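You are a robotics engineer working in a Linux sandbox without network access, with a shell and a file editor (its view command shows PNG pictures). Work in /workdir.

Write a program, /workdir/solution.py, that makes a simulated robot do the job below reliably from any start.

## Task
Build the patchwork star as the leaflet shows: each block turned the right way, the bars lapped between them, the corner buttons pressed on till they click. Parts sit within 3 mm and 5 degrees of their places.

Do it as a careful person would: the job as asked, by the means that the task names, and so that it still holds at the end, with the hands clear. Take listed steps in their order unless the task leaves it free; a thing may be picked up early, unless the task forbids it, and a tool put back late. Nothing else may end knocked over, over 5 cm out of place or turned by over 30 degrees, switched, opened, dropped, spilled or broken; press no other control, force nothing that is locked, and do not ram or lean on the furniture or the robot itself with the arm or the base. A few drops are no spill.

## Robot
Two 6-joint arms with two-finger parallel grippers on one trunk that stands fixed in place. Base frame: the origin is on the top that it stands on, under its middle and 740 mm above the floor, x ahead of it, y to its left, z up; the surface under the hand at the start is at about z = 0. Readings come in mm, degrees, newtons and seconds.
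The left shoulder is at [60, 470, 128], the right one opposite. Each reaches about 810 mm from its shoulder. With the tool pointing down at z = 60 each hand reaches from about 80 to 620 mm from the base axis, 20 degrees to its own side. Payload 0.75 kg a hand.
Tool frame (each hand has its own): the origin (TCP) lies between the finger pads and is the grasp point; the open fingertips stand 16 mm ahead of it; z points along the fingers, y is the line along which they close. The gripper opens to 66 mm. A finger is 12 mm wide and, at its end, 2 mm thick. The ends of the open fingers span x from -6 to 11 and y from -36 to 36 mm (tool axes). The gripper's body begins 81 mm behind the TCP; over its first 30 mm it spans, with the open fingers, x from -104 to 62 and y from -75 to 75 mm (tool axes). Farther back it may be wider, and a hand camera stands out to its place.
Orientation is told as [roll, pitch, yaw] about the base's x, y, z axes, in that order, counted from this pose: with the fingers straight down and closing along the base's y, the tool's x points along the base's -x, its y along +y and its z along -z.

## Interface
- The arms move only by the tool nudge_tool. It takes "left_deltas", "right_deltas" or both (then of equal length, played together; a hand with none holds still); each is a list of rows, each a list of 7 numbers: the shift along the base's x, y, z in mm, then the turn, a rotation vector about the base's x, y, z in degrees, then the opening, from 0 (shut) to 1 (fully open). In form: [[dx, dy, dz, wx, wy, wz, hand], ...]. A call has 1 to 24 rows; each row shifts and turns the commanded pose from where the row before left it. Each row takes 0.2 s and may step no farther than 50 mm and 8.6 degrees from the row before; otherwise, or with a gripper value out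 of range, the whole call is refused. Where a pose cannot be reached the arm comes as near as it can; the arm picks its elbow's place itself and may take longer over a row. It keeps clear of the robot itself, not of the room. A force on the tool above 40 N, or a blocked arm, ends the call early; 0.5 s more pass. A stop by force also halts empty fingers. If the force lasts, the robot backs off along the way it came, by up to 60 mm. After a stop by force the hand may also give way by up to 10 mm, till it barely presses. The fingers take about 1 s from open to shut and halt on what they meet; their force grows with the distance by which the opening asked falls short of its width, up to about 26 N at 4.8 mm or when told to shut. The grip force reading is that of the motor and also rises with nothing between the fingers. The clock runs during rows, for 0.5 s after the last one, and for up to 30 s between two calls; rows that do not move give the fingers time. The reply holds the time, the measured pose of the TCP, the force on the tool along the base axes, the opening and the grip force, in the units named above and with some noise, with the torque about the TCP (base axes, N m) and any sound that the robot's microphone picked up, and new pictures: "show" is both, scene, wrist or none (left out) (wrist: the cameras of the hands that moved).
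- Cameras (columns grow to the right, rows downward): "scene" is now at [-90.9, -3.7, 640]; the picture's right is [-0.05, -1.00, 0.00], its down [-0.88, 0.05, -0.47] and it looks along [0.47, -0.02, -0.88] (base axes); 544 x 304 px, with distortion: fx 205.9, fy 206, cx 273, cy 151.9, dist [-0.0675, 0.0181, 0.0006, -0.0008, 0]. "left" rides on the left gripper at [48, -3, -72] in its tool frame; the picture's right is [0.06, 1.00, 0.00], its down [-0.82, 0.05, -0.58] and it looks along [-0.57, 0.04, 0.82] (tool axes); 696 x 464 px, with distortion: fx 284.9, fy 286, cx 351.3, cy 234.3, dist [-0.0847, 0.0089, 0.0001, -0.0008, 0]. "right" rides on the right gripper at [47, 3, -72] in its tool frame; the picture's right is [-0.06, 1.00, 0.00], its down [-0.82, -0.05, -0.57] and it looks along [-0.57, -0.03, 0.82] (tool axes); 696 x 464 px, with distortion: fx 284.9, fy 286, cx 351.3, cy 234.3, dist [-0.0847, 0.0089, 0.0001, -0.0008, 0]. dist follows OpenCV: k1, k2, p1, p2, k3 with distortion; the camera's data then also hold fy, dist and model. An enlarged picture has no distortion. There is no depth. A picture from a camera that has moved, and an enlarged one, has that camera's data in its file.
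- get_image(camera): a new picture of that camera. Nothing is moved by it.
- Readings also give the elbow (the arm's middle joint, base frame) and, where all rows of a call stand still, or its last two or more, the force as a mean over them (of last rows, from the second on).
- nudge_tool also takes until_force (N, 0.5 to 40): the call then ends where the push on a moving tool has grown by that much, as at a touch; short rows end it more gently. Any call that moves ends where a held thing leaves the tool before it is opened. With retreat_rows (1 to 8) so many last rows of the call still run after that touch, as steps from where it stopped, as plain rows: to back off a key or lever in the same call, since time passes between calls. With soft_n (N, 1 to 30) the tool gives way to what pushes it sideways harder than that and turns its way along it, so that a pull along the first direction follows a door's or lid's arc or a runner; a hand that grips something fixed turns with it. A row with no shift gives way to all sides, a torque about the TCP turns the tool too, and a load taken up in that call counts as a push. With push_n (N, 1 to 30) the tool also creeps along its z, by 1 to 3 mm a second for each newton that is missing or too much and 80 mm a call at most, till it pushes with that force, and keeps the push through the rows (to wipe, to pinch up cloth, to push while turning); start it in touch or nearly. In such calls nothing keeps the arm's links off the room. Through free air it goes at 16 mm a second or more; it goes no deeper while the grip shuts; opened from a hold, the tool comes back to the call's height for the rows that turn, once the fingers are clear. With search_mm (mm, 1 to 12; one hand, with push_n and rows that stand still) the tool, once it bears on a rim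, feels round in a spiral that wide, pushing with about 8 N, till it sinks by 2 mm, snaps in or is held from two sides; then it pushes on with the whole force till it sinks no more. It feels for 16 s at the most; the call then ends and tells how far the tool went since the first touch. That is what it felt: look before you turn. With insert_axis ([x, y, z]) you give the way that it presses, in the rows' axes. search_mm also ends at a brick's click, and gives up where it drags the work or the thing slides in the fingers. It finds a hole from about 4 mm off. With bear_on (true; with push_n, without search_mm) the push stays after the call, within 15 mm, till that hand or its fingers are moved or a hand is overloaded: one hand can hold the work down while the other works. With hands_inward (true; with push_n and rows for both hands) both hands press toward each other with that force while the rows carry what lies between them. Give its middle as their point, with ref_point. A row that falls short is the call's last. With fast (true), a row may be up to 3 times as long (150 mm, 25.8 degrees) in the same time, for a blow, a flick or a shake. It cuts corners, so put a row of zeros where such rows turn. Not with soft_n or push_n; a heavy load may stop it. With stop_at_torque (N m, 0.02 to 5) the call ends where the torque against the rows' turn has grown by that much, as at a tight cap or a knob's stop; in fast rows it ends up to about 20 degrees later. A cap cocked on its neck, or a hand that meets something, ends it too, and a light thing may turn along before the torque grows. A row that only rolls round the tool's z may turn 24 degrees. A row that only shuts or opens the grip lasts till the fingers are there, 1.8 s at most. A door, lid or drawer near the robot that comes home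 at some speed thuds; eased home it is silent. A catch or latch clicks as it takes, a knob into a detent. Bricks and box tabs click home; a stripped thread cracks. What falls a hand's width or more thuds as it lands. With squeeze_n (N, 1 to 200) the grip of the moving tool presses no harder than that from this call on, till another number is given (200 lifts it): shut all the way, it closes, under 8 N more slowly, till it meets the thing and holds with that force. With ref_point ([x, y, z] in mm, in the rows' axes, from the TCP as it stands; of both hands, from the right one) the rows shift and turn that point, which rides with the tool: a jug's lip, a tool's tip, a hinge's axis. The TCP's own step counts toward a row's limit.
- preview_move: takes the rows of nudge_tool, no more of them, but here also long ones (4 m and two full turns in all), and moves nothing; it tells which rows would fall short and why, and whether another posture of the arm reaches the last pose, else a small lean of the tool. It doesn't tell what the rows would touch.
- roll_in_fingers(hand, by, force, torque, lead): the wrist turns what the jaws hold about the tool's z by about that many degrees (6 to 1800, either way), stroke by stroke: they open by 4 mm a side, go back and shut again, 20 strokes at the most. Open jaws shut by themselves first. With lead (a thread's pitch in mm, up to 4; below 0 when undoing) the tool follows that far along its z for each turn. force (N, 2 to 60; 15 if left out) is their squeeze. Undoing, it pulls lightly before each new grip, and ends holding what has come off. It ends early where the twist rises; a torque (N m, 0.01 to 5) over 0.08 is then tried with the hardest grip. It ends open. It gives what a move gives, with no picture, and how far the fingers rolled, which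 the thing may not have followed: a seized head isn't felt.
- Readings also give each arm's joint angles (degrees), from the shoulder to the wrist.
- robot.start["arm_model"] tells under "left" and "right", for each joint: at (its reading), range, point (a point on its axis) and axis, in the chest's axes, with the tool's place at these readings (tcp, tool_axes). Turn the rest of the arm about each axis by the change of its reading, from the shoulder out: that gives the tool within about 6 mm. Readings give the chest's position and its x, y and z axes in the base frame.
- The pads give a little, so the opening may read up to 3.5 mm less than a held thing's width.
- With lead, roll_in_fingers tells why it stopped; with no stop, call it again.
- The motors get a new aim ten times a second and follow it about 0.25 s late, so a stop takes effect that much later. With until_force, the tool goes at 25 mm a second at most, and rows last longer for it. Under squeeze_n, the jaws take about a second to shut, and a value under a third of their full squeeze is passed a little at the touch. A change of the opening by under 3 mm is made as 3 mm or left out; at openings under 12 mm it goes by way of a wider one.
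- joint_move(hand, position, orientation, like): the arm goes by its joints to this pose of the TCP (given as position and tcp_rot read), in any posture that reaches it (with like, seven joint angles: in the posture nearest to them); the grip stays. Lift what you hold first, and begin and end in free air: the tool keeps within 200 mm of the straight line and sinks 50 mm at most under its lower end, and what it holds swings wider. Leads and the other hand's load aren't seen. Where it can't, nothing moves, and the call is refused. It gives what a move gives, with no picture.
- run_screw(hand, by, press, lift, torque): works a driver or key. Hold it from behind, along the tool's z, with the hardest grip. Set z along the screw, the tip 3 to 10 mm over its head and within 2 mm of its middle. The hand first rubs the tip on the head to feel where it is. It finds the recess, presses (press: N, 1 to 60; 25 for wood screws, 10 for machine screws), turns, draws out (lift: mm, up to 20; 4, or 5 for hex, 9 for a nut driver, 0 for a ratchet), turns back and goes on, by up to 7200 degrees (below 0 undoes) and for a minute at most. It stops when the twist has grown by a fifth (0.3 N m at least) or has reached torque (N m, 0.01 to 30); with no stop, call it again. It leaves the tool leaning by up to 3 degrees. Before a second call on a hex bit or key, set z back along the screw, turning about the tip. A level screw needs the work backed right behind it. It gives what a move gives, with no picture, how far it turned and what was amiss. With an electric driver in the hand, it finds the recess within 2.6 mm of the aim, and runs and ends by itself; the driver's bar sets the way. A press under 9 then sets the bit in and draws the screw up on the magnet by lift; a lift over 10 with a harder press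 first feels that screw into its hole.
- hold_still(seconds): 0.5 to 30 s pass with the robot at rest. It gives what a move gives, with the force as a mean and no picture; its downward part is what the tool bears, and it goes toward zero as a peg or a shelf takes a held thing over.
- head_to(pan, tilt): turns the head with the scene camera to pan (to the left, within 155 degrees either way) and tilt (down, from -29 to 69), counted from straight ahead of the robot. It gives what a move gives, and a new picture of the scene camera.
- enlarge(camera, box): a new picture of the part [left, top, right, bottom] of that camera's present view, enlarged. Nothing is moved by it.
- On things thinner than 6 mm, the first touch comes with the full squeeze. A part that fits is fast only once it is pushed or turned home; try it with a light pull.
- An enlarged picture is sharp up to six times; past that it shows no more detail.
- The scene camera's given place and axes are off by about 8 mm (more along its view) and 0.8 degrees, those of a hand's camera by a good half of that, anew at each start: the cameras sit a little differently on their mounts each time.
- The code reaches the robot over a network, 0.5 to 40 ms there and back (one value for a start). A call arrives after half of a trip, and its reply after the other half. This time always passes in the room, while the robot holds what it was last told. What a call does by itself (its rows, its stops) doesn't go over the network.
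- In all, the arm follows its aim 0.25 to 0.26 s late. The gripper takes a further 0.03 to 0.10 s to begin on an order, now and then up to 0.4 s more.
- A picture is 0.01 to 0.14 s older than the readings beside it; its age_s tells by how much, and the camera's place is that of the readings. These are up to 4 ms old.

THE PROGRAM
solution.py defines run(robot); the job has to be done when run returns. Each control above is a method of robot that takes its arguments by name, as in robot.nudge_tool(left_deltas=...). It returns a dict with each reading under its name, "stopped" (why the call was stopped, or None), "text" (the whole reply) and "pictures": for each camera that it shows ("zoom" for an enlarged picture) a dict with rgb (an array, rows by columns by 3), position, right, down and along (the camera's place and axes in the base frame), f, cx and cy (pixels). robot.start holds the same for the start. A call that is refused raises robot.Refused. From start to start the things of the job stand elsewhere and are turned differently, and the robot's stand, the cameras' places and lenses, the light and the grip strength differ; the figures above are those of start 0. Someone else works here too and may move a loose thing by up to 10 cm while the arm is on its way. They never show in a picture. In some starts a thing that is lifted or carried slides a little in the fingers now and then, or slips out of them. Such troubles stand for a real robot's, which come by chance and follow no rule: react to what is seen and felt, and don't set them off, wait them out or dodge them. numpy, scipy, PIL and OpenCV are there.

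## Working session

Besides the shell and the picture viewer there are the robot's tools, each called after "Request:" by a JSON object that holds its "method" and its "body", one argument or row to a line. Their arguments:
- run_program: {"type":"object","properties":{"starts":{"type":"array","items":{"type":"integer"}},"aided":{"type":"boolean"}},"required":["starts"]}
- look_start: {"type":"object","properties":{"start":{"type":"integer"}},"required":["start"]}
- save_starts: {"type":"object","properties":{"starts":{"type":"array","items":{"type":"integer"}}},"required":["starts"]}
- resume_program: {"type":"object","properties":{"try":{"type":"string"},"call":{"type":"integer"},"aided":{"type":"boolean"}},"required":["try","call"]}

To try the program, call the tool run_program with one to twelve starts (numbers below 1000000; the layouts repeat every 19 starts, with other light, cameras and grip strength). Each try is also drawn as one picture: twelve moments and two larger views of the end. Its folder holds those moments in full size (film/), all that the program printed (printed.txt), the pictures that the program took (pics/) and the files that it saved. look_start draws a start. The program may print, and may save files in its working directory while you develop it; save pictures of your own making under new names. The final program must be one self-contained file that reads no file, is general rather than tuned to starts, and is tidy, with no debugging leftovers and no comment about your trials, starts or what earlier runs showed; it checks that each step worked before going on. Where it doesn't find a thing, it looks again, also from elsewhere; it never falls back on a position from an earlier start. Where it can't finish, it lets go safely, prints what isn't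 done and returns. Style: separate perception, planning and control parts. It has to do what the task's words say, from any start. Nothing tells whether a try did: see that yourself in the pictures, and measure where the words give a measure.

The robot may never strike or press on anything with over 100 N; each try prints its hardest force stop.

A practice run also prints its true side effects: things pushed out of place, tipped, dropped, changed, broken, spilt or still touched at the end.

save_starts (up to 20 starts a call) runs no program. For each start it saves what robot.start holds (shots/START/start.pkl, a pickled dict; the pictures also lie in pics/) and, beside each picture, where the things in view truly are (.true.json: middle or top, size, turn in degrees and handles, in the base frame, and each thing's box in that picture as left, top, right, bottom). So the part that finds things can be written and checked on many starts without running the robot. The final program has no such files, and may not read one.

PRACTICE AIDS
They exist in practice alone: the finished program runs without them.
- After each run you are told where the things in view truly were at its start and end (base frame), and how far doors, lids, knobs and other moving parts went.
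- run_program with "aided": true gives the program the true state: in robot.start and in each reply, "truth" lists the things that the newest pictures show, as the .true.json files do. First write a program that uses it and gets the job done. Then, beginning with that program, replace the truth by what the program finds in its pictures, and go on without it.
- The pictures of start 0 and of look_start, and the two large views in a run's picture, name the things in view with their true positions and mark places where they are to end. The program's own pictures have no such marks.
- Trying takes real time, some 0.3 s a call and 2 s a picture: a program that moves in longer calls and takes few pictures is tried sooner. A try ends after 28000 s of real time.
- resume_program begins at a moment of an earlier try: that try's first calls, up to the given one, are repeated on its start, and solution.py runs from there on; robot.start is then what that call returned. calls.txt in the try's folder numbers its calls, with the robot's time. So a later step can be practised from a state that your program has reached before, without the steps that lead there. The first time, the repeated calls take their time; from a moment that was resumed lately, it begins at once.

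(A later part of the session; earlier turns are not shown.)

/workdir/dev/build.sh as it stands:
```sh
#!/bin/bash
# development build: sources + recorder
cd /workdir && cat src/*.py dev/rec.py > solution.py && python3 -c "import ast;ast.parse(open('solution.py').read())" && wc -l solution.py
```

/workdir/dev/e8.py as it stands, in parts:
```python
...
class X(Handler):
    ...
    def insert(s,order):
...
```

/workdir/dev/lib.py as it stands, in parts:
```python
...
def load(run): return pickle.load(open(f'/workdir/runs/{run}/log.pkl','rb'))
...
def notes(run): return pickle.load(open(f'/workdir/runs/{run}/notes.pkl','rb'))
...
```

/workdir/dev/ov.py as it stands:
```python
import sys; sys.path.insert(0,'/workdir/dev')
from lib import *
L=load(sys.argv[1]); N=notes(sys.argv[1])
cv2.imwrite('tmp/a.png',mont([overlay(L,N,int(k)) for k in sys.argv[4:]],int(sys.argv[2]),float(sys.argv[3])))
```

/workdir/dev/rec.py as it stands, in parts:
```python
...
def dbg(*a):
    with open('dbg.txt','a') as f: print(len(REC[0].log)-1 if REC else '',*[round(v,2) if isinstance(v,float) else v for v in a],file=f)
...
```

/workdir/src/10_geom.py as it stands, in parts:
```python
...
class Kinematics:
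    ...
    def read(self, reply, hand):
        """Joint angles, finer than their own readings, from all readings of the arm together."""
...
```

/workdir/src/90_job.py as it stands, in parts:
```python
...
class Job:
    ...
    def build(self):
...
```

Request:
{"method": "run_program", "body": {
  "starts": [100,101,102,103,104,105,106,107],
  "aided": true
}}

```text
start 100: the program ran to its end; ended at 182 s after 177 calls; force stops 0; side effects: none; picture: runs/013_start100/film.png
truly, at the start (base frame, mm): patchwork board middle [397.0, 124.0, 25.0], turned -92.0 degrees; patchwork block middle [204.0, 254.0, 9.0], turned -22.0 degrees; patchwork block middle [400.0, 385.0, 9.0], turned -2.0 degrees; patchwork block middle [495.0, 525.0, 9.0], turned -117.0 degrees; patchwork block middle [208.0, 408.0, 9.0], turned 14.0 degrees; patchwork block middle [468.0, 309.0, 9.0], turned -175.0 degrees; patchwork block middle [314.0, 386.0, 9.0], turned -101.0 degrees; patchwork block middle [367.0, 304.0, 9.0], turned 174.0 degrees; patchwork block middle [316.0, 476.0, 9.0], turned -54.0 degrees; patchwork block middle [487.0, 389.0, 9.0], turned 5.0 degrees; light bar middle [356.0, -72.0, 14.0], turned -2.0 degrees; light bar middle [375.0, -116.0, 14.0], turned -3.0 degrees; light bar middle [362.0, -158.0, 14.0], turned 1.0 degrees; dark bar middle [346.0, -207.0, 14.0], turned 3.0 degrees; dark bar middle [370.0, -257.0, 14.0], turned -1.0 degrees; dark bar middle [380.0, -300.0, 14.0], turned 0.0 degrees
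truly, at the end (base frame, mm): patchwork board middle [397.0, 124.0, 25.0], turned -92.0 degrees; patchwork block middle [204.0, 254.0, 9.0], turned -22.0 degrees; patchwork block middle [400.0, 385.0, 9.0], turned -2.0 degrees; patchwork block middle [495.0, 525.0, 9.0], turned -117.0 degrees; patchwork block middle [208.0, 408.0, 9.0], turned 14.0 degrees; patchwork block middle [468.0, 309.0, 9.0], turned -175.0 degrees; patchwork block middle [314.0, 386.0, 9.0], turned -101.0 degrees; patchwork block middle [367.0, 304.0, 9.0], turned 174.0 degrees; patchwork block middle [316.0, 476.0, 9.0], turned -54.0 degrees; patchwork block middle [487.0, 389.0, 9.0], turned 5.0 degrees; light bar middle [356.0, -72.0, 14.0], turned -2.0 degrees; light bar middle [375.0, -116.0, 14.0], turned -3.0 degrees; light bar middle [362.0, -158.0, 14.0], turned 1.0 degrees; dark bar middle [346.0, -207.0, 14.0], turned 3.0 degrees; dark bar middle [370.0, -257.0, 14.0], turned -1.0 degrees; dark bar middle [380.0, -300.0, 14.0], turned 0.0 degrees
Setback: the left hand finds no free way.
Setback: the left hand finds no free way.
Setback: the left hand finds no free way.
Setback: the left hand finds no free way.
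Setback: the left hand finds no free way.
Setback: the left hand finds no free way.
Setback: the left hand finds no free way.
Setback: the left hand finds no free way.
20 open
real time 295

start 101: the program ran to its end; ended at 1399 s after 1028 calls; force stops 1, the hardest at 40 N; side effects: patch button2 is still touched; picture: runs/013_start101/film.png
truly, at the start (base frame, mm): patchwork board middle [395.0, 106.0, 25.0], turned -82.0 degrees; patchwork block middle [200.0, 282.0, 9.0], turned -116.0 degrees; patchwork block middle [390.0, 396.0, 9.0], turned 7.0 degrees; patchwork block middle [487.0, 532.0, 9.0], turned -103.0 degrees; patchwork block middle [215.0, 480.0, 9.0], turned -12.0 degrees; patchwork block middle [498.0, 306.0, 9.0], turned 174.0 degrees; patchwork block middle [262.0, 388.0, 9.0], turned -110.0 degrees; patchwork block middle [354.0, 309.0, 9.0], turned 176.0 degrees; patchwork block middle [332.0, 521.0, 9.0], turned -103.0 degrees; patchwork block middle [468.0, 431.0, 9.0], turned 2.0 degrees; light bar middle [361.0, -66.0, 14.0], turned 5.0 degrees; light bar middle [326.0, -114.0, 14.0], turned -2.0 degrees; light bar middle [369.0, -160.0, 14.0], turned -1.0 degrees; dark bar middle [333.0, -207.0, 14.0], turned -5.0 degrees; dark bar middle [378.0, -259.0, 14.0], turned 0.0 degrees; dark bar middle [391.0, -325.0, 14.0], turned 3.0 degrees
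truly, at the end (base frame, mm): patchwork board middle [395.0, 105.0, 25.0], turned -82.0 degrees; patchwork block middle [396.0, 106.0, 21.0], turned 98.0 degrees; patchwork block middle [385.0, 176.0, 21.0], turned 8.0 degrees; patchwork block middle [466.0, 115.0, 21.0], turned -82.0 degrees; patchwork block middle [405.0, 35.0, 21.0], turned -172.0 degrees; patchwork block middle [325.0, 96.0, 21.0], turned 98.0 degrees; patchwork block middle [476.0, 45.0, 21.0], turned 8.0 degrees; patchwork block middle [315.0, 166.0, 21.0], turned -172.0 degrees; patchwork block middle [456.0, 186.0, 21.0], turned 98.0 degrees; patchwork block middle [335.0, 25.0, 21.0], turned -82.0 degrees; light bar middle [430.0, 111.0, 26.0], turned -82.0 degrees; light bar middle [360.0, 101.0, 26.0], turned -82.0 degrees; light bar middle [290.0, 91.0, 26.0], turned -82.0 degrees; dark bar middle [411.0, 0.0, 26.0], turned -172.0 degrees; dark bar middle [390.0, 141.0, 26.0], turned -172.0 degrees; dark bar middle [380.0, 211.0, 26.0], turned -172.0 degrees
Setback: the dark bar is not where it was.
Setback: the button does not sit in its place.
Setback: the button is not where it was.
Setback: the left arm was stopped: stopped in row 1 (left hand): the force on the tool passed its limit at 40 N (the readings are from after the stop); the commanded pose is now the measured one.
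Setback: the button does not go in.
Setback: the button does not go in.
Setback: the button does not go in.
Setback: the button does not go in.
4 open
real time 2232

start 102: the program ran to its end; ended at 1352 s after 1018 calls; force stops 0; side effects: patch dark bar0 is still touched; picture: runs/013_start102/film.png
truly, at the start (base frame, mm): patchwork board middle [401.0, 32.0, 25.0], turned -89.0 degrees; patchwork block middle [202.0, 152.0, 9.0], turned -101.0 degrees; patchwork block middle [369.0, 274.0, 9.0], turned 1.0 degrees; patchwork block middle [469.0, 426.0, 9.0], turned -100.0 degrees; patchwork block middle [256.0, 398.0, 9.0], turned -26.0 degrees; patchwork block middle [480.0, 212.0, 9.0], turned 178.0 degrees; patchwork block middle [196.0, 289.0, 9.0], turned -100.0 degrees; patchwork block middle [294.0, 221.0, 9.0], turned 169.0 degrees; patchwork block middle [336.0, 399.0, 9.0], turned -86.0 degrees; patchwork block middle [469.0, 295.0, 9.0], turned -2.0 degrees; light bar middle [348.0, -151.0, 14.0], turned 12.0 degrees; light bar middle [347.0, -217.0, 14.0], turned -4.0 degrees; light bar middle [382.0, -261.0, 14.0], turned 0.0 degrees; dark bar middle [343.0, -300.0, 14.0], turned -2.0 degrees; dark bar middle [413.0, -338.0, 14.0], turned -1.0 degrees; dark bar middle [280.0, -385.0, 14.0], turned -5.0 degrees
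truly, at the end (base frame, mm): patchwork board middle [401.0, 32.0, 25.0], turned -89.0 degrees; patchwork block middle [401.0, 33.0, 21.0], turned 1.0 degrees; patchwork block middle [330.0, 31.0, 21.0], turned 91.0 degrees; patchwork block middle [400.0, 104.0, 21.0], turned 1.0 degrees; patchwork block middle [403.0, -38.0, 21.0], turned -179.0 degrees; patchwork block middle [473.0, 34.0, 21.0], turned -89.0 degrees; patchwork block middle [471.0, 105.0, 21.0], turned 91.0 degrees; patchwork block middle [329.0, 102.0, 21.0], turned -179.0 degrees; patchwork block middle [474.0, -37.0, 21.0], turned 1.0 degrees; patchwork block middle [332.0, -40.0, 21.0], turned -89.0 degrees; light bar middle [295.0, 31.0, 26.0], turned -89.0 degrees; light bar middle [366.0, 32.0, 26.0], turned -89.0 degrees; light bar middle [437.0, 33.0, 26.0], turned -89.0 degrees; dark bar middle [265.0, -471.0, 243.0], turned 0.0 degrees; dark bar middle [413.0, -338.0, 14.0], turned -1.0 degrees; dark bar middle [280.0, -385.0, 14.0], turned -5.0 degrees
Setback: the left arm was stopped: stopped in row 11 (left hand): the held thing left the tool; the commanded pose is now the measured one.
Setback: the dark bar does not sit in its place.
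Setback: the dark bar does not go in.
Setback: the dark bar does not go in.
Setback: the dark bar does not go in.
Setback: the dark bar does not go in.
Setback: the dark bar does not go in.
Setback: the dark bar does not go in.
8 open
real time 2322

start 103: the program ran to its end; ended at 1433 s after 1063 calls; force stops 1, the hardest at 42 N; side effects: patch button0 is still touched; picture: runs/013_start103/film.png
truly, at the start (base frame, mm): patchwork board middle [371.0, 122.0, 25.0], turned -96.0 degrees; patchwork block middle [273.0, 301.0, 9.0], turned -89.0 degrees; patchwork block middle [401.0, 393.0, 9.0], turned -6.0 degrees; patchwork block middle [485.0, 484.0, 9.0], turned -156.0 degrees; patchwork block middle [293.0, 487.0, 9.0], turned -7.0 degrees; patchwork block middle [469.0, 305.0, 9.0], turned -172.0 degrees; patchwork block middle [271.0, 403.0, 9.0], turned -87.0 degrees; patchwork block middle [382.0, 315.0, 9.0], turned -177.0 degrees; patchwork block middle [371.0, 528.0, 9.0], turned -98.0 degrees; patchwork block middle [485.0, 405.0, 9.0], turned 4.0 degrees; light bar middle [342.0, -71.0, 14.0], turned -4.0 degrees; light bar middle [373.0, -117.0, 14.0], turned -1.0 degrees; light bar middle [406.0, -167.0, 14.0], turned -2.0 degrees; dark bar middle [365.0, -213.0, 14.0], turned -2.0 degrees; dark bar middle [367.0, -253.0, 14.0], turned 2.0 degrees; dark bar middle [356.0, -318.0, 14.0], turned -3.0 degrees
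truly, at the end (base frame, mm): patchwork board middle [359.0, 143.0, 25.0], turned -97.0 degrees; patchwork block middle [359.0, 143.0, 21.0], turned 83.0 degrees; patchwork block middle [289.0, 153.0, 21.0], turned 83.0 degrees; patchwork block middle [368.0, 214.0, 21.0], turned -7.0 degrees; patchwork block middle [350.0, 73.0, 21.0], turned 172.0 degrees; patchwork block middle [430.0, 134.0, 21.0], turned -97.0 degrees; patchwork block middle [421.0, 64.0, 21.0], turned -7.0 degrees; patchwork block middle [439.0, 204.0, 21.0], turned 83.0 degrees; patchwork block middle [297.0, 223.0, 21.0], turned 173.0 degrees; patchwork block middle [280.0, 82.0, 21.0], turned -97.0 degrees; light bar middle [253.0, 157.0, 26.0], turned 83.0 degrees; light bar middle [324.0, 148.0, 26.0], turned 83.0 degrees; light bar middle [395.0, 139.0, 26.0], turned 83.0 degrees; dark bar middle [364.0, 179.0, 26.0], turned 172.0 degrees; dark bar middle [354.0, 108.0, 26.0], turned -8.0 degrees; dark bar middle [345.0, 38.0, 26.0], turned 172.0 degrees
Setback: the red block is not where it was.
Setback: the button does not sit in its place.
Setback: the button does not go in.
Setback: the left arm was stopped: stopped in row 8 (left hand): the force on the tool passed its limit at 42 N (the readings are from after the stop); the commanded pose is now the measured one.
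Setback: the button does not go in.
Setback: the button does not go in.
Setback: the button does not go in.
Setback: the button does not go in.
4 open
real time 2423

start 104: the program ran to its end; ended at 1127 s after 825 calls; force stops 1, the hardest at 40 N; side effects: none; picture: runs/013_start104/film.png
truly, at the start (base frame, mm): patchwork board middle [393.0, 93.0, 25.0], turned -93.0 degrees; patchwork block middle [243.0, 291.0, 9.0], turned 163.0 degrees; patchwork block middle [383.0, 378.0, 9.0], turned 0.0 degrees; patchwork block middle [493.0, 504.0, 9.0], turned -100.0 degrees; patchwork block middle [300.0, 488.0, 9.0], turned 20.0 degrees; patchwork block middle [464.0, 274.0, 9.0], turned -168.0 degrees; patchwork block middle [195.0, 382.0, 9.0], turned -109.0 degrees; patchwork block middle [346.0, 270.0, 9.0], turned 165.0 degrees; patchwork block middle [402.0, 491.0, 9.0], turned -93.0 degrees; patchwork block middle [456.0, 394.0, 9.0], turned 5.0 degrees; light bar middle [376.0, -74.0, 14.0], turned 0.0 degrees; light bar middle [303.0, -119.0, 14.0], turned -2.0 degrees; light bar middle [388.0, -168.0, 14.0], turned 0.0 degrees; dark bar middle [400.0, -219.0, 14.0], turned -1.0 degrees; dark bar middle [368.0, -255.0, 14.0], turned -180.0 degrees; dark bar middle [417.0, -320.0, 14.0], turned -10.0 degrees
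truly, at the end (base frame, mm): patchwork board middle [405.0, 54.0, 25.0], turned -76.0 degrees; patchwork block middle [405.0, 54.0, 21.0], turned -76.0 degrees; patchwork block middle [336.0, 37.0, 21.0], turned 104.0 degrees; patchwork block middle [422.0, -15.0, 21.0], turned -166.0 degrees; patchwork block middle [387.0, 123.0, 21.0], turned 14.0 degrees; patchwork block middle [474.0, 72.0, 21.0], turned -76.0 degrees; patchwork block middle [491.0, 3.0, 21.0], turned 14.0 degrees; patchwork block middle [319.0, 106.0, 21.0], turned -166.0 degrees; patchwork block middle [456.0, 141.0, 21.0], turned 104.0 degrees; patchwork block middle [354.0, -32.0, 21.0], turned -76.0 degrees; light bar middle [440.0, 63.0, 26.0], turned 104.0 degrees; light bar middle [371.0, 46.0, 26.0], turned -76.0 degrees; light bar middle [301.0, 28.0, 26.0], turned 104.0 degrees; dark bar middle [396.0, 89.0, 26.0], turned 14.0 degrees; dark bar middle [379.0, 158.0, 26.0], turned -166.0 degrees; dark bar middle [414.0, 20.0, 26.0], turned 14.0 degrees
Setback: the right arm cannot reach that far.
Setback: the right arm was stopped: stopped in row 5 (right hand): the force on the tool passed its limit at 40 N (the readings are from after the stop); the commanded pose is now the measured one.
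Setback: the button does not sit in its place.
Setback: the button does not go in.
Setback: the left arm was stopped: stopped in row 9 (left hand): the held thing left the tool; the commanded pose is now the measured one.
Setback: the button is not where it was.
Setback: the button is not where it was.
Setback: the button is not where it was.
4 open
real time 1768

start 105: the program ran to its end; ended at 1450 s after 1096 calls; force stops 0; side effects: patch button1 is still touched; picture: runs/013_start105/film.png
truly, at the start (base frame, mm): patchwork board middle [364.0, 28.0, 25.0], turned 90.0 degrees; patchwork block middle [313.0, 199.0, 9.0], turned -83.0 degrees; patchwork block middle [403.0, 279.0, 9.0], turned 6.0 degrees; patchwork block middle [517.0, 426.0, 9.0], turned -106.0 degrees; patchwork block middle [159.0, 314.0, 9.0], turned 40.0 degrees; patchwork block middle [510.0, 205.0, 9.0], turned 176.0 degrees; patchwork block middle [270.0, 334.0, 9.0], turned -71.0 degrees; patchwork block middle [390.0, 205.0, 9.0], turned 178.0 degrees; patchwork block middle [358.0, 415.0, 9.0], turned -83.0 degrees; patchwork block middle [488.0, 337.0, 9.0], turned -19.0 degrees; light bar middle [308.0, -138.0, 14.0], turned 3.0 degrees; light bar middle [403.0, -221.0, 14.0], turned -4.0 degrees; light bar middle [356.0, -269.0, 14.0], turned -2.0 degrees; dark bar middle [376.0, -314.0, 14.0], turned 1.0 degrees; dark bar middle [380.0, -354.0, 14.0], turned 0.0 degrees; dark bar middle [321.0, -422.0, 14.0], turned 18.0 degrees
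truly, at the end (base frame, mm): patchwork board middle [365.0, 27.0, 25.0], turned 90.0 degrees; patchwork block middle [365.0, 27.0, 21.0], turned 0.0 degrees; patchwork block middle [294.0, 27.0, 21.0], turned 90.0 degrees; patchwork block middle [365.0, 98.0, 21.0], turned 0.0 degrees; patchwork block middle [436.0, 27.0, 21.0], turned -90.0 degrees; patchwork block middle [365.0, -44.0, 21.0], turned 180.0 degrees; patchwork block middle [294.0, 98.0, 21.0], turned -180.0 degrees; patchwork block middle [436.0, -44.0, 21.0], turned 0.0 degrees; patchwork block middle [436.0, 98.0, 21.0], turned 90.0 degrees; patchwork block middle [294.0, -44.0, 21.0], turned -90.0 degrees; light bar middle [329.0, 26.0, 26.0], turned -90.0 degrees; light bar middle [472.0, 27.0, 26.0], turned 90.0 degrees; light bar middle [401.0, 26.0, 26.0], turned -90.0 degrees; dark bar middle [365.0, 133.0, 26.0], turned -180.0 degrees; dark bar middle [365.0, 62.0, 26.0], turned -180.0 degrees; dark bar middle [365.0, -9.0, 26.0], turned -180.0 degrees
Setback: the light bar is not where it was.
Setback: the dark bar does not go in.
Setback: the button does not sit in its place.
Setback: the button does not go in.
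Setback: the button does not go in.
Setback: the button does not go in.
Setback: the button does not go in.
Setback: the button does not go in.
4 open
real time 2371

start 106: the program ran to its end; ended at 1380 s after 1049 calls; force stops 0; side effects: patch button0 is still touched; picture: runs/013_start106/film.png
truly, at the start (base frame, mm): patchwork board middle [396.0, 9.0, 25.0], turned -96.0 degrees; patchwork block middle [280.0, 217.0, 9.0], turned -101.0 degrees; patchwork block middle [397.0, 282.0, 9.0], turned -2.0 degrees; patchwork block middle [497.0, 414.0, 9.0], turned -86.0 degrees; patchwork block middle [277.0, 408.0, 9.0], turned -167.0 degrees; patchwork block middle [495.0, 209.0, 9.0], turned -168.0 degrees; patchwork block middle [193.0, 234.0, 9.0], turned -86.0 degrees; patchwork block middle [403.0, 210.0, 9.0], turned -179.0 degrees; patchwork block middle [387.0, 408.0, 9.0], turned -55.0 degrees; patchwork block middle [473.0, 323.0, 9.0], turned -13.0 degrees; light bar middle [376.0, -172.0, 14.0], turned 3.0 degrees; light bar middle [380.0, -216.0, 14.0], turned 0.0 degrees; light bar middle [358.0, -271.0, 14.0], turned -2.0 degrees; dark bar middle [397.0, -316.0, 14.0], turned -3.0 degrees; dark bar middle [380.0, -354.0, 14.0], turned 0.0 degrees; dark bar middle [355.0, -394.0, 14.0], turned 2.0 degrees
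truly, at the end (base frame, mm): patchwork board middle [396.0, 8.0, 25.0], turned -96.0 degrees; patchwork block middle [396.0, 8.0, 21.0], turned -6.0 degrees; patchwork block middle [467.0, 1.0, 21.0], turned -96.0 degrees; patchwork block middle [389.0, -63.0, 21.0], turned 174.0 degrees; patchwork block middle [404.0, 78.0, 21.0], turned -6.0 degrees; patchwork block middle [325.0, 15.0, 21.0], turned 84.0 degrees; patchwork block middle [474.0, 71.0, 21.0], turned 84.0 degrees; patchwork block middle [318.0, -55.0, 21.0], turned -96.0 degrees; patchwork block middle [333.0, 86.0, 21.0], turned 174.0 degrees; patchwork block middle [460.0, -70.0, 21.0], turned -6.0 degrees; light bar middle [432.0, 4.0, 26.0], turned -96.0 degrees; light bar middle [290.0, 18.0, 26.0], turned 84.0 degrees; light bar middle [361.0, 11.0, 26.0], turned -96.0 degrees; dark bar middle [400.0, 43.0, 26.0], turned 174.0 degrees; dark bar middle [407.0, 114.0, 26.0], turned 174.0 degrees; dark bar middle [385.0, -99.0, 26.0], turned 174.0 degrees
Setback: the left arm was stopped: stopped in row 8 (left hand): the held thing left the tool; the commanded pose is now the measured one.
Setback: the right arm was stopped: stopped in row 7 (right hand): the held thing left the tool; the commanded pose is now the measured one.
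Setback: the button does not sit in its place.
Setback: the button does not go in.
Setback: the button does not go in.
Setback: the button does not go in.
Setback: the button does not go in.
Setback: the button does not go in.
4 open
real time 2299

start 107: the program ran to its end; ended at 1421 s after 1094 calls; force stops 0; side effects: patch button1 is still touched; picture: runs/013_start107/film.png
truly, at the start (base frame, mm): patchwork board middle [353.0, -39.0, 25.0], turned -96.0 degrees; patchwork block middle [178.0, 156.0, 9.0], turned -97.0 degrees; patchwork block middle [324.0, 259.0, 9.0], turned -5.0 degrees; patchwork block middle [431.0, 360.0, 9.0], turned 64.0 degrees; patchwork block middle [114.0, 325.0, 9.0], turned 38.0 degrees; patchwork block middle [445.0, 165.0, 9.0], turned -178.0 degrees; patchwork block middle [206.0, 275.0, 9.0], turned -91.0 degrees; patchwork block middle [272.0, 140.0, 9.0], turned -179.0 degrees; patchwork block middle [279.0, 379.0, 9.0], turned -78.0 degrees; patchwork block middle [428.0, 265.0, 9.0], turned -1.0 degrees; light bar middle [383.0, -219.0, 14.0], turned -6.0 degrees; light bar middle [365.0, -278.0, 14.0], turned -1.0 degrees; light bar middle [330.0, -312.0, 14.0], turned 0.0 degrees; dark bar middle [280.0, -367.0, 14.0], turned 0.0 degrees; dark bar middle [330.0, -404.0, 14.0], turned 0.0 degrees; dark bar middle [330.0, -450.0, 14.0], turned 0.0 degrees
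truly, at the end (base frame, mm): patchwork board middle [354.0, -38.0, 25.0], turned -96.0 degrees; patchwork block middle [353.0, -38.0, 21.0], turned -6.0 degrees; patchwork block middle [283.0, -31.0, 21.0], turned 84.0 degrees; patchwork block middle [361.0, 32.0, 21.0], turned -6.0 degrees; patchwork block middle [424.0, -45.0, 21.0], turned -96.0 degrees; patchwork block middle [346.0, -109.0, 21.0], turned 174.0 degrees; patchwork block middle [290.0, 40.0, 21.0], turned 174.0 degrees; patchwork block middle [276.0, -102.0, 21.0], turned -96.0 degrees; patchwork block middle [432.0, 25.0, 21.0], turned 84.0 degrees; patchwork block middle [417.0, -116.0, 21.0], turned -6.0 degrees; light bar middle [247.0, -27.0, 26.0], turned 84.0 degrees; light bar middle [389.0, -42.0, 26.0], turned -96.0 degrees; light bar middle [318.0, -35.0, 26.0], turned 84.0 degrees; dark bar middle [364.0, 68.0, 26.0], turned -6.0 degrees; dark bar middle [357.0, -3.0, 26.0], turned 174.0 degrees; dark bar middle [350.0, -73.0, 26.0], turned 174.0 degrees
Setback: the red block is not where it was.
Setback: the button does not sit in its place.
Setback: the button does not sit in its place.
Setback: the button does not go in.
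Setback: the button does not go in.
Setback: the button does not go in.
Setback: the button does not go in.
Setback: the button does not go in.
4 open
real time 2361
```

```bash
cd /workdir
n=$(grep -n "MOVE.*button" runs/013_start106/dbg.txt | head -1 | cut -d: -f1); tail -n +$n runs/013_start106/dbg.txt | head -90 | cut -c1-120
```

```text
622 MOVE left button [205.45  21.5 ] [-106.5 -106.5] lean 12 reach 422
624 hover 0.99 [ 0.65 -0.52 -0.45  0.09  0.21  0.  ]
628 hover 0.85 [ 0.06  0.02  0.48  0.02  0.06 -0.  ]
631 at part [-1.74 -2.45  1.76  0.41 -0.23  0.06] [ 0.3 -2.7 -1.8]
632 gripped 23.0 [ 0.7 -2.5 -0.2]
634   held 0.99 [ 1.05  2.34  0.18  0.01  0.07 -0.  ]
637   held 0.93 [-0.06  0.04 -0.14  0.02  0.04 -0.  ]
637   board 0.93 483 [ 0.37  0.31  0.36 -0.06  0.37  0.11]
637 look [ 0.78 -2.2  30.48  0.  ] [-0.8  0.7 -0.8]
640   held 0.95 [-0.    0.02 -0.03  0.01  0.04  0.  ]
640   board 0.9 387 [ 0.36  0.05  0.67 -0.04  0.22 -0.  ]
640 look [ 0.13 -0.25 14.73  0.  ] [-0.8  0.1 -1.2]
641 ready [ 0.39 -1.82  8.91  0.  ] [ 0.7 -1.6  1.8]
642 tap [0.28 1.49 7.82 0.  ] [-0.2  0.2  1.3]
643 sink [0.26 2.2  7.57 0.  ] [-1.8  1.3 10.6] 
646   held 0.92 [-0.02 -0.   -0.04  0.01  0.03  0.  ]
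646   board 0.91 424 [ 0.09 -0.05  0.32 -0.05  0.31 -0.04]
646 look [-0.17 -0.38 18.03  0.  ] [-0.9  0.3 -1.7]
647 ready [-0.35 -1.03 11.87  0.  ] [-0.9 -0.2  1.1]
648 tap [-0.39  0.57  6.56  0.  ] [ 0.4 -0.5  2.5]
649 sink [-0.63 -0.22  1.82  0.  ] [ 0.8 -0.8  1.4] 
650 sink [-0.85  0.46  0.14  0.  ] [-0.7  1.1  5.6] 
651 sink [-0.78  0.51 -0.    0.  ] [-1.   1.4  7.3] 
652 sink [-0.63  0.62 -0.06  0.  ] [-1.5  2.7 10.7] 
653 sink [-0.73  0.27 -0.95  0.  ] [-2.3  5.1 11.7] 
654 sink [-0.66  0.19 -1.01  0.  ] [-1.4  3.6 15.9] 
654 RESULT button [-106.5 -106.5] tries 2
658   board 0.97 553 [-0.48  0.05  0.42 -0.16  0.3   0.02]
658 CHECK 0.94 [-0.37  0.08 -1.14  0.14  0.23  0.  ]
662 press [ 0.45 -0.82 -0.12] [-1.7  3.6 13.2] 
663 press [ 0.48 -0.89 -0.09] [-0.5  3.5 15.7] 
664 press [ 0.56 -1.02 -0.16] [-3.2  5.2 17.9] 
665 press [ 0.6  -1.03 -0.22] [-1.   3.5 18.5] 
666 press [ 0.5  -1.06 -0.17] [-1.7  2.2 20.9] 
667 press [ 0.59 -1.08 -0.22] [-1.8  3.8 22.9] 
668 press [ 0.65 -1.11 -0.33] [-2.8  3.7 27.1] 
669 press [ 0.64 -1.05 -0.26] [-1.   1.5 29.8] 
670 press [ 0.69 -1.16 -0.39] [-1.7  4.5 32.9] 
671 press [ 0.64 -1.11 -0.32] [-3.7  5.  35.9] 
675   board 0.92 1002 [ 0.23  0.08  0.59 -0.27  0.04  0.06]
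675 CHECK 0.93 [-0.28  0.15 -0.79 -0.22  0.78  0.  ]
679 press [ 0.72 -0.77 -0.01] [-0.5  2.4 10.8] 
680 press [ 0.78 -0.87 -0.01] [-1.4  4.7 10. ] 
681 press [ 0.88 -0.81 -0.17] [-0.4  2.  15.3] 
682 press [ 0.91 -0.8  -0.12] [ 0.2  1.7 15.7] 
683 press [ 0.98 -0.86 -0.15] [-1.5  3.  17.2] 
684 press [ 0.98 -0.84 -0.29] [-1.2  4.  21.4] 
685 press [ 0.95 -0.89 -0.35] [-1.3  3.6 24.7] 
686 press [ 1.04 -0.91 -0.33] [-3.   4.7 27.7] 
687 press [ 1.   -0.91 -0.29] [-2.2  3.6 29.5] 
688 press [ 1.09 -0.9  -0.44] [-3.1  5.4 32.7] 
689 press [ 0.93 -1.01 -0.55] [-1.7  4.9 36.2] 
693   board 0.93 979 [ 0.02 -0.15  0.43 -0.23  0.08 -0.05]
693 CHECK 0.94 [-0.25  0.33 -1.04  0.38 -0.01  0.  ]
696 press [-0.33  0.15  0.44] [-1.2  1.1  6. ] 
697 press [-0.2  -0.06  0.36] [-1.1  2.2  7.1] 
698 press [ 0.05 -0.44  0.25] [-3.   4.2 12.8] 
699 press [ 0.22 -0.46  0.07] [-1.9  4.4 17.4] 
700 press [ 0.3  -0.47  0.1 ] [-1.3  3.6 19.1] 
701 press [ 0.28 -0.52 -0.03] [-1.1  3.3 18.8] 
702 press [ 0.31 -0.41  0.11] [-1.8  3.6 23.4] 
703 press [ 0.2  -0.5  -0.02] [-3.1  1.5 24.1] 
704 press [ 0.22 -0.54 -0.03] [-3.4  4.4 27.4] 
705 press [ 0.39 -0.55 -0.1 ] [-2.   3.  30.2] 
706 press [ 0.37 -0.46 -0.05] [-3.4  5.4 33.7] 
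710   board 0.95 1041 [-0.1   0.23  0.52 -0.25  0.06  0.07]
710 CHECK 0.96 [-0.31  0.22 -0.66  0.12  0.69 -0.  ]
710 SETBACK the button does not sit in its place
717 SURVEY 4 4
717 MOVE left button [198.45 121.17] [-106.5 -106.5] lean 12 reach 423
719 hover 0.89 [ 1.04 -0.63 -0.65 -0.03 -0.24 -0.  ]
722 hover 0.92 [-0.33 -0.41  0.66  0.   -0.04 -0.  ]
725 at part [-0.92 -0.93 -1.4   0.38 -0.42  0.23] [ 0.8 -2.2 -1.2]
726 gripped 22.7 [ 1.  -1.8  0. ]
728   held 0.88 [-0.1  -1.04 -1.12  0.01 -0.03 -0.  ]
730   held 0.89 [-0.08 -0.08  0.08 -0.03  0.05  0.  ]
730   board 0.95 495 [ 0.09  0.9   0.13 -0.12  0.38  0.02]
730 look [-2.18  2.71 30.13  0.  ] [ 0.4  0.6 -0.3]
733   held 0.89 [ 0.08  0.06 -0.19  0.02 -0.02 -0.  ]
733   board 0.95 406 [ 0.42 -0.06  0.66 -0.06  0.31 -0.01]
733 look [-2.55 -0.52 13.43  0.  ] [-0.4  0.7 -0.8]
734 ready [-2.17 -1.4  11.7   0.  ] [-0.1  0.3  5.1]
735 tap [-2.09 -1.57 11.2   0.  ] [-2.9  3.  15.2]
738   held 0.86 [-0.11  0.04  1.68  0.02 -0.01  0.  ]
738   board 0.93 429 [-0.31  0.07  0.69 -0.14  0.31 -0.01]
738 look [ 0.54  1.88 18.41  0.  ] [-1.6  0.9 -0.9]
739 ready [ 0.43 -0.8  11.59  0.  ] [0.5 0.5 4.9]
740 tap [ 0.26 -0.91  9.79  0.  ] [-0.2  2.3 14.8]
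743   held 0.83 [-0.02 -0.06  1.78  0.01 -0.01  0.  ]
743   board 0.88 424 [-0.14  0.37  0.43 -0.04  0.28  0.08]
```

```bash
cd /workdir && cat > tmp/txt.py <<'E'
import sys; sys.path.insert(0,'dev'); from lib import *
import re,collections
for st in range(101,108):
    L=load(f'013_start{st}')
    keys=collections.Counter(k for l in L for k in l[2])
    odd=[k for k,n in keys.items() if n<len(L)*.5]
    print(st,odd)
    for i,l in enumerate(L):
        t=l[2].get('text','')
        for line in t.split('\n'):
            if re.search('click|sound|thud|heard|snap|micro',line,re.I): print('  ',i,line[:200])
L=load('013_start106'); print(L[654][2]['text'])
E
python3 tmp/txt.py | head -70
```

```text
101 ['arm_model', "right joints allow a turn about the tool's z of", '2.24 times; it has an f, cx and cy of its own', 'left_mean force', 'right_mean force', 'heard', 'stops so far', 'stopped in row 1 (left hand)']
   662 heard: snap
102 ['arm_model', "left joints allow a turn about the tool's z of", '2.27 times; it has an f, cx and cy of its own', 'left_mean force', 'right_mean force', 'stopped in row 11 (left hand)']
103 ['arm_model', "right joints allow a turn about the tool's z of", '2.78 times; it has an f, cx and cy of its own', 'left_mean force', 'right_mean force', 'heard', 'stops so far', 'stopped in row 8 (left hand)']
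   624 heard: snap
104 ['arm_model', "right joints allow a turn about the tool's z of", '2.40 times; it has an f, cx and cy of its own', '2.41 times; it has an f, cx and cy of its own', 'left_mean force', 'right_mean force', 'stopped in row 5 (right hand)', 'heard', 'stopped in row 9 (left hand)']
   664 heard: snap
   792 heard: thud
105 ['arm_model', "right joints allow a turn about the tool's z of", '2.14 times; it has an f, cx and cy of its own', '2.13 times; it has an f, cx and cy of its own', 'left_mean force', 'right_mean force', 'heard']
   700 heard: snap
106 ['arm_model', "right joints allow a turn about the tool's z of", '2.13 times; it has an f, cx and cy of its own', 'left_mean force', 'right_mean force', 'stopped in row 8 (left hand)', 'stopped in row 7 (right hand)', 'heard']
   653 heard: snap
107 ['arm_model', "left joints allow a turn about the tool's z of", '2.58 times; it has an f, cx and cy of its own', '2.59 times; it has an f, cx and cy of its own', 'left_mean force', 'right_mean force', 'heard']
   609 heard: snap
   700 heard: snap
clock: 919.2
left_position: [307.0, 132.1, 59.0]
left_tcp_rot: [0.6, 13.5, 23.6]
left_force: [-1.4, 3.6, 15.9]
left_moment: [0.09, 0.15, -0.06]
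left_finger_gap: 23.0
left_grasp_force: 24.0
left_joint angles: [47.8, 21.2, 0.0, 95.1, 13.6, 69.2, 65.9]
left_elbow: [170.0, 348.1, 386.1]
right_position: [279.4, -467.4, 258.5]
right_tcp_rot: [-0.1, -0.6, -2.3]
right_force: [0.4, -0.3, -0.6]
right_moment: [0.01, -0.01, -0.01]
right_finger_gap: 24.2
right_grasp_force: 0.1
right_joint angles: [0.8, -26.5, 0.0, 109.8, -0.1, 96.1, 3.0]
right_elbow: [-20.7, -471.2, 422.8]
left joints allow a turn about the tool's z of: [240.0, -110.0]
chest position: [-0.0, 0.1, 128.1]
chest axes: [[1.0, 0.0, 0.0002], [0.0, 1.0, 0.0001], [-0.0002, -0.0001, 1.0]]
head pan, tilt: [0.0, 55.1]
```

```bash
cd /workdir && cat > dev/sum.py <<'E'
import sys,re,glob
for d in sorted(glob.glob(f'/workdir/runs/{sys.argv[1]}_start*'),key=lambda s:int(s.split('start')[1])):
    try: lines=open(d+'/dbg.txt').read().split('\n')
    except FileNotFoundError: continue
    out=[]; 
    for l in lines:
        k=l.split(' ')[0]
        if ' RESULT ' in l:
            n=l.split()[2][0].upper() if 'button' not in l else 'o'; t=l.split()[-1]
            out.append(n+(f'{t}@{k}' if t!='1' else ''))
        elif 'SETBACK' in l: out.append(f'[{k}:'+re.sub(r'the |arm was stopped: stopped in row \d+ \(\w+ hand\)|; the com.*|\(the read.*','',l.split('SETBACK ')[1])[:48]+']')
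        elif ' down ' in l: out.append('~')
        elif ' press ' in l and (not out or out[-1][0]!='P'): out.append(f'P@{k}')
    print(d.split('start')[1],' '.join(out))
E
python3 dev/sum.py 013 | cut -c1-420
```

```text
100 [60:left hand finds no free way] [76:left hand finds no free way] [92:left hand finds no free way] [108:left hand finds no free way] [124:left hand finds no free way] [140:left hand finds no free way] [156:left hand finds no free way] [172:left hand finds no free way]
101 T2@75 R R2@131 T Y T R R T2@286 L ~ L ~ L D2@475 ~ [502:dark bar is not where it was] D ~ D ~ D o2@664 P@674 [713:button does not sit in its place] [724:button is not where it was] [763:left : force on tool passed its limit at 40 N ] ~ [827:button does not go in] ~ [894:button does not go in] ~ [959:button does not go in] ~ [1022:button does not go in]
102 T R R T Y T3@192 R R3@251 [266:left : held thing left tool] ~ T L2@350 L L D2@446 P@454 [483:dark bar does not sit in its place] [564:dark bar does not go in] ~ [657:dark bar does not go in] ~ [746:dark bar does not go in] ~ [834:dark bar does not go in] ~ [921:dark bar does not go in] ~ [1011:dark bar does not go in]
103 T R R Y T T R [220:red block is not where it was] R T L L4@374 ~ L D ~ D ~ D ~ D o P@635 [670:button does not sit in its place] [730:button does not go in] ~ [782:left : force on tool passed its limit at 42 N ] ~ [848:button does not go in] ~ [924:button does not go in] ~ [991:button does not go in] ~ [1057:button does not go in]
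104 T R R Y T T2@184 R R ~ T [300:right arm cannot reach that far] [303:right : force on tool passed its limit at 40 N ] ~ L L ~ L D D4@512 ~ D ~ D5@639 o P@677 [723:button does not sit in its place] [782:button does not go in] [792:left : held thing left tool] [801:button is not where it was] [810:button is not where it was] [819:button is not where it was]
105 T R R2@128 T Y T R R T [277:light bar is not where it was] L L2@347 ~ L D D D ~ [598:dark bar does not go in] ~ D6@676 o P@712 [757:button does not sit in its place] [818:button does not go in] ~ [886:button does not go in] ~ [954:button does not go in] ~ [1023:button does not go in] ~ [1090:button does not go in]
106 T R R [127:left : held thing left tool] T Y T R R3@271 ~ T L L L D2@452 [465:right : held thing left tool] D2@502 ~ D3@571 ~ D o2@654 P@662 [710:button does not sit in its place] [769:button does not go in] ~ [836:button does not go in] ~ [907:button does not go in] ~ [977:button does not go in] ~ [1043:button does not go in]
107 T2@80 T R [134:red block is not where it was] R T Y R2@243 R ~ T L L L D D2@477 D2@519 ~ D3@583 o P@618 [667:button does not sit in its place] o P@709 [754:button does not sit in its place] [813:button does not go in] ~ [882:button does not go in] ~ [951:button does not go in] ~ [1019:button does not go in] ~ [1087:button does not go in]
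```

```bash
cd /workdir && cat > dev/seg.sh <<'E'
#!/bin/bash
# seg.sh RUN from to [all]
awk -v a=$2 -v b=$3 '$1>=a && $1<=b' /workdir/runs/$1/dbg.txt | { if [ -z "$4" ]; then grep -v '  held\|  board'; else cat; fi; } | sed 's/  */ /g' | cut -c1-130
E
chmod +x dev/seg.sh; echo 102; dev/seg.sh 013_start102 418 456 all;  dev/seg.sh 013_start102 480 520 | head -24; echo 104; dev/seg.sh 013_start104 288 312
```

```text
102
420 held 0.97 [-0.19 -0.01 -0.13 0. -0.21 0.02]
420 board 0.79 939 [ 0.33 2.17 0.63 0.3 -0.18 -0.25]
420 look [ 1.41 0.8 59.43 0.49] [ 0.1 0.1 -1. ]
424 held 1.0 [-0.09 0.01 -0.04 -0. -0.05 0.01]
424 board 0.82 644 [ 0.05 -0.19 0.63 0.2 -0.34 0.08]
424 look [-1.08 -1.05 34.26 -0.28] [-1.5 -2.5 -1.3]
425 ready [-0.52 -1.06 32.72 -0.09] [ 3.4 3.1 -0.8]
426 tap [ 1.1 1.26 23.3 -0. ] [ 0.6 0.8 -0.4]
427 tap [-0.3 -0.33 20.3 0.02] [-1.6 -2.4 0.1]
428 held 1.0 [ 0.43 -0.02 -0.12 0. -0.05 0.02]
428 board 0.83 541 [ 0.11 -0.08 0.87 0.3 -0.3 -0.01]
428 look [-0.12 -0.49 20.28 0.15] [-1.8 -2.7 0.7]
429 sink [-0.86 -0.56 19.46 0.08] [-3. -3.1 3.4] 
430 sink [-0.89 -0.52 15.41 0.01] [-1.8 -1.9 3.1] 
431 sink [-1.11 -0.52 14.84 -0.15] [-2.8 -3.8 9.6] 
434 held 0.99 [-0.16 -0.02 0.03 -0. -0.76 0.25]
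434 board 0.82 684 [-0.25 0.03 0.58 0.36 -0.29 -0. ]
434 look [ 2.13 1.66 35.45 0.56] [ 0.1 -1. -1.1]
435 ready [ 0.05 1.56 30.01 -0.04] [ 1.5 1.8 -0.7]
436 tap [-0.46 0.91 25.29 -0.13] [0.3 0.8 0.7]
437 tap [-1.32 -0.23 20.85 0.13] [ 2.5 0.9 -0.4]
438 held 1.0 [ 0.24 0. 0.03 -0. 0.08 -0.02]
438 board 0.81 656 [ 0.35 0.18 0.44 0.46 -0.41 -0.1 ]
438 look [-1.14 -0.48 20.75 0.22] [1.6 1.6 0.3]
439 sink [-1.24 -1.01 20.15 0.3 ] [0.7 0. 2.2] 
440 sink [-1.03 -0.77 18.2 0.21] [-0.7 -1. 2.5] 
441 sink [-0.73 -0.48 15.14 0.14] [2.7 0.3 2.3] 
442 sink [-0.94 -0.61 12.82 0. ] [0. 0.1 1.6] 
443 held 1.0 [ 0.79 -0.01 0.07 -0. 0.18 0.11]
443 board 0.8 480 [-0.12 0.1 0.61 0.35 -0.38 0.05]
443 look [ 0.13 -0.49 12.96 0.06] [ 0.5 -1.1 0.8]
444 sink [ 0.12 -0.59 9.85 0.11] [-0.1 -0.3 0.1] 
445 sink [ 0.15 -0.75 5.61 0.11] [-0.5 -1. 0.9] 
446 held 0.92 [-1.57 0.02 0.41 -0. -0.28 0.05]
446 board 0.79 429 [-0.28 -0.07 0.86 0.39 -0.25 0.03]
446 look [-1.44 -0.51 5.25 0.14] [0. 0.3 1.8]
446 RESULT dark bar [106.5 0. ] tries 2
450 board 0.84 1068 [ 0.07 -0.36 0.93 0.21 -0.26 0.06]
450 CHECK 0.93 [-0.32 -0.21 1.15 0.04 0.89 0.1 ]
454 press [-0.06 0.33 -1.74] [ 0.1 -0.2 7.2] 
455 press [ 0.48 0.8 -1.82] [-1.4 -0.3 9.9] 
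456 press [ 0.71 1.08 -2.13] [-1.9 -1.4 12.3] 
483 CHECK 0.92 [ 0.24 -0.07 4.07 -0.49 -0.04 0.05]
483 SETBACK the dark bar does not sit in its place
496 SURVEY 8 8
496 MOVE right dark bar [ 349.1 -298.04] [106.5 0. ] lean 10 reach 528
498 hover 1.0 [-4.9 -0.43 1.37 -0.42 0.01 -0.05]
503 hover 1.0 [-0.7 0.01 -0.17 -0. 0.06 -0. ]
505 at part [-0.37 0.76 -0.1 0.1 0.21 -0.05] [-2.5 -1.6 0.6]
506 gripped 15.0 [-1.5 -0.4 0.7]
511 look [-2.19 -0.66 61.3 0.26] [-0.1 -0.7 -1.5]
514 look [ 0.34 -1.67 35.45 -0.17] [-0.5 -1.6 -0.9]
515 ready [-0.42 0.77 31.64 -0.07] [-0.2 0.1 0.8]
516 tap [ 0.38 1.09 27.56 0.27] [-2.1 0. 9.2]
517 look [ 0.95 1. 30.02 0.18] [-1.9 -1.3 9. ]
520 look [ 0.85 0.62 35.51 0.14] [-0.2 -1.8 -1.7]
104
291 look [ 1.72 0.97 68. -0.08] [0.2 0.3 0.2]
296 look [ 0.42 -0.1 42.08 0.55] [-0.2 0.9 -1.1]
297 ready [ 0.56 -0.59 41.78 -0.29] [ 2.3 3.4 -0.9]
298 tap [-1.08 -0.68 30.51 -0.19] [1.6 5.9 3.7]
299 look [ 0.12 -0.62 36.02 -0.32] [1.9 5.5 2.8]
300 SETBACK the right arm cannot reach that far
303 SETBACK the right arm was stopped: stopped in row 5 (right hand): the force on the tool passed its limit at 40 N (the readings
311 SURVEY 10 11
```

```bash
cd /workdir && cat > tmp/k.py <<'E'
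import sys; sys.path.insert(0,'dev'); from lib import *
N=notes(sys.argv[1]); print([(k,w) for k,w,_ in N if int(sys.argv[2])<=k<=int(sys.argv[3])])
E
python3 tmp/k.py 013_start102 430 500; python3 dev/ov.py 013_start102 2 0.55 $(python3 - <<'E'
import pickle
N=pickle.load(open('/workdir/runs/013_start102/notes.pkl','rb')); k=[k for k,w,_ in N if w in('look','check') and 425<=k<=455]; print(k[0],k[2],k[-2],k[-1])
E
)
```

```text
[(434, 'look'), (438, 'look'), (443, 'look'), (446, 'look'), (450, 'check'), (460, 'check'), (473, 'check'), (483, 'check'), (496, 'state'), (498, 'hover')]
```

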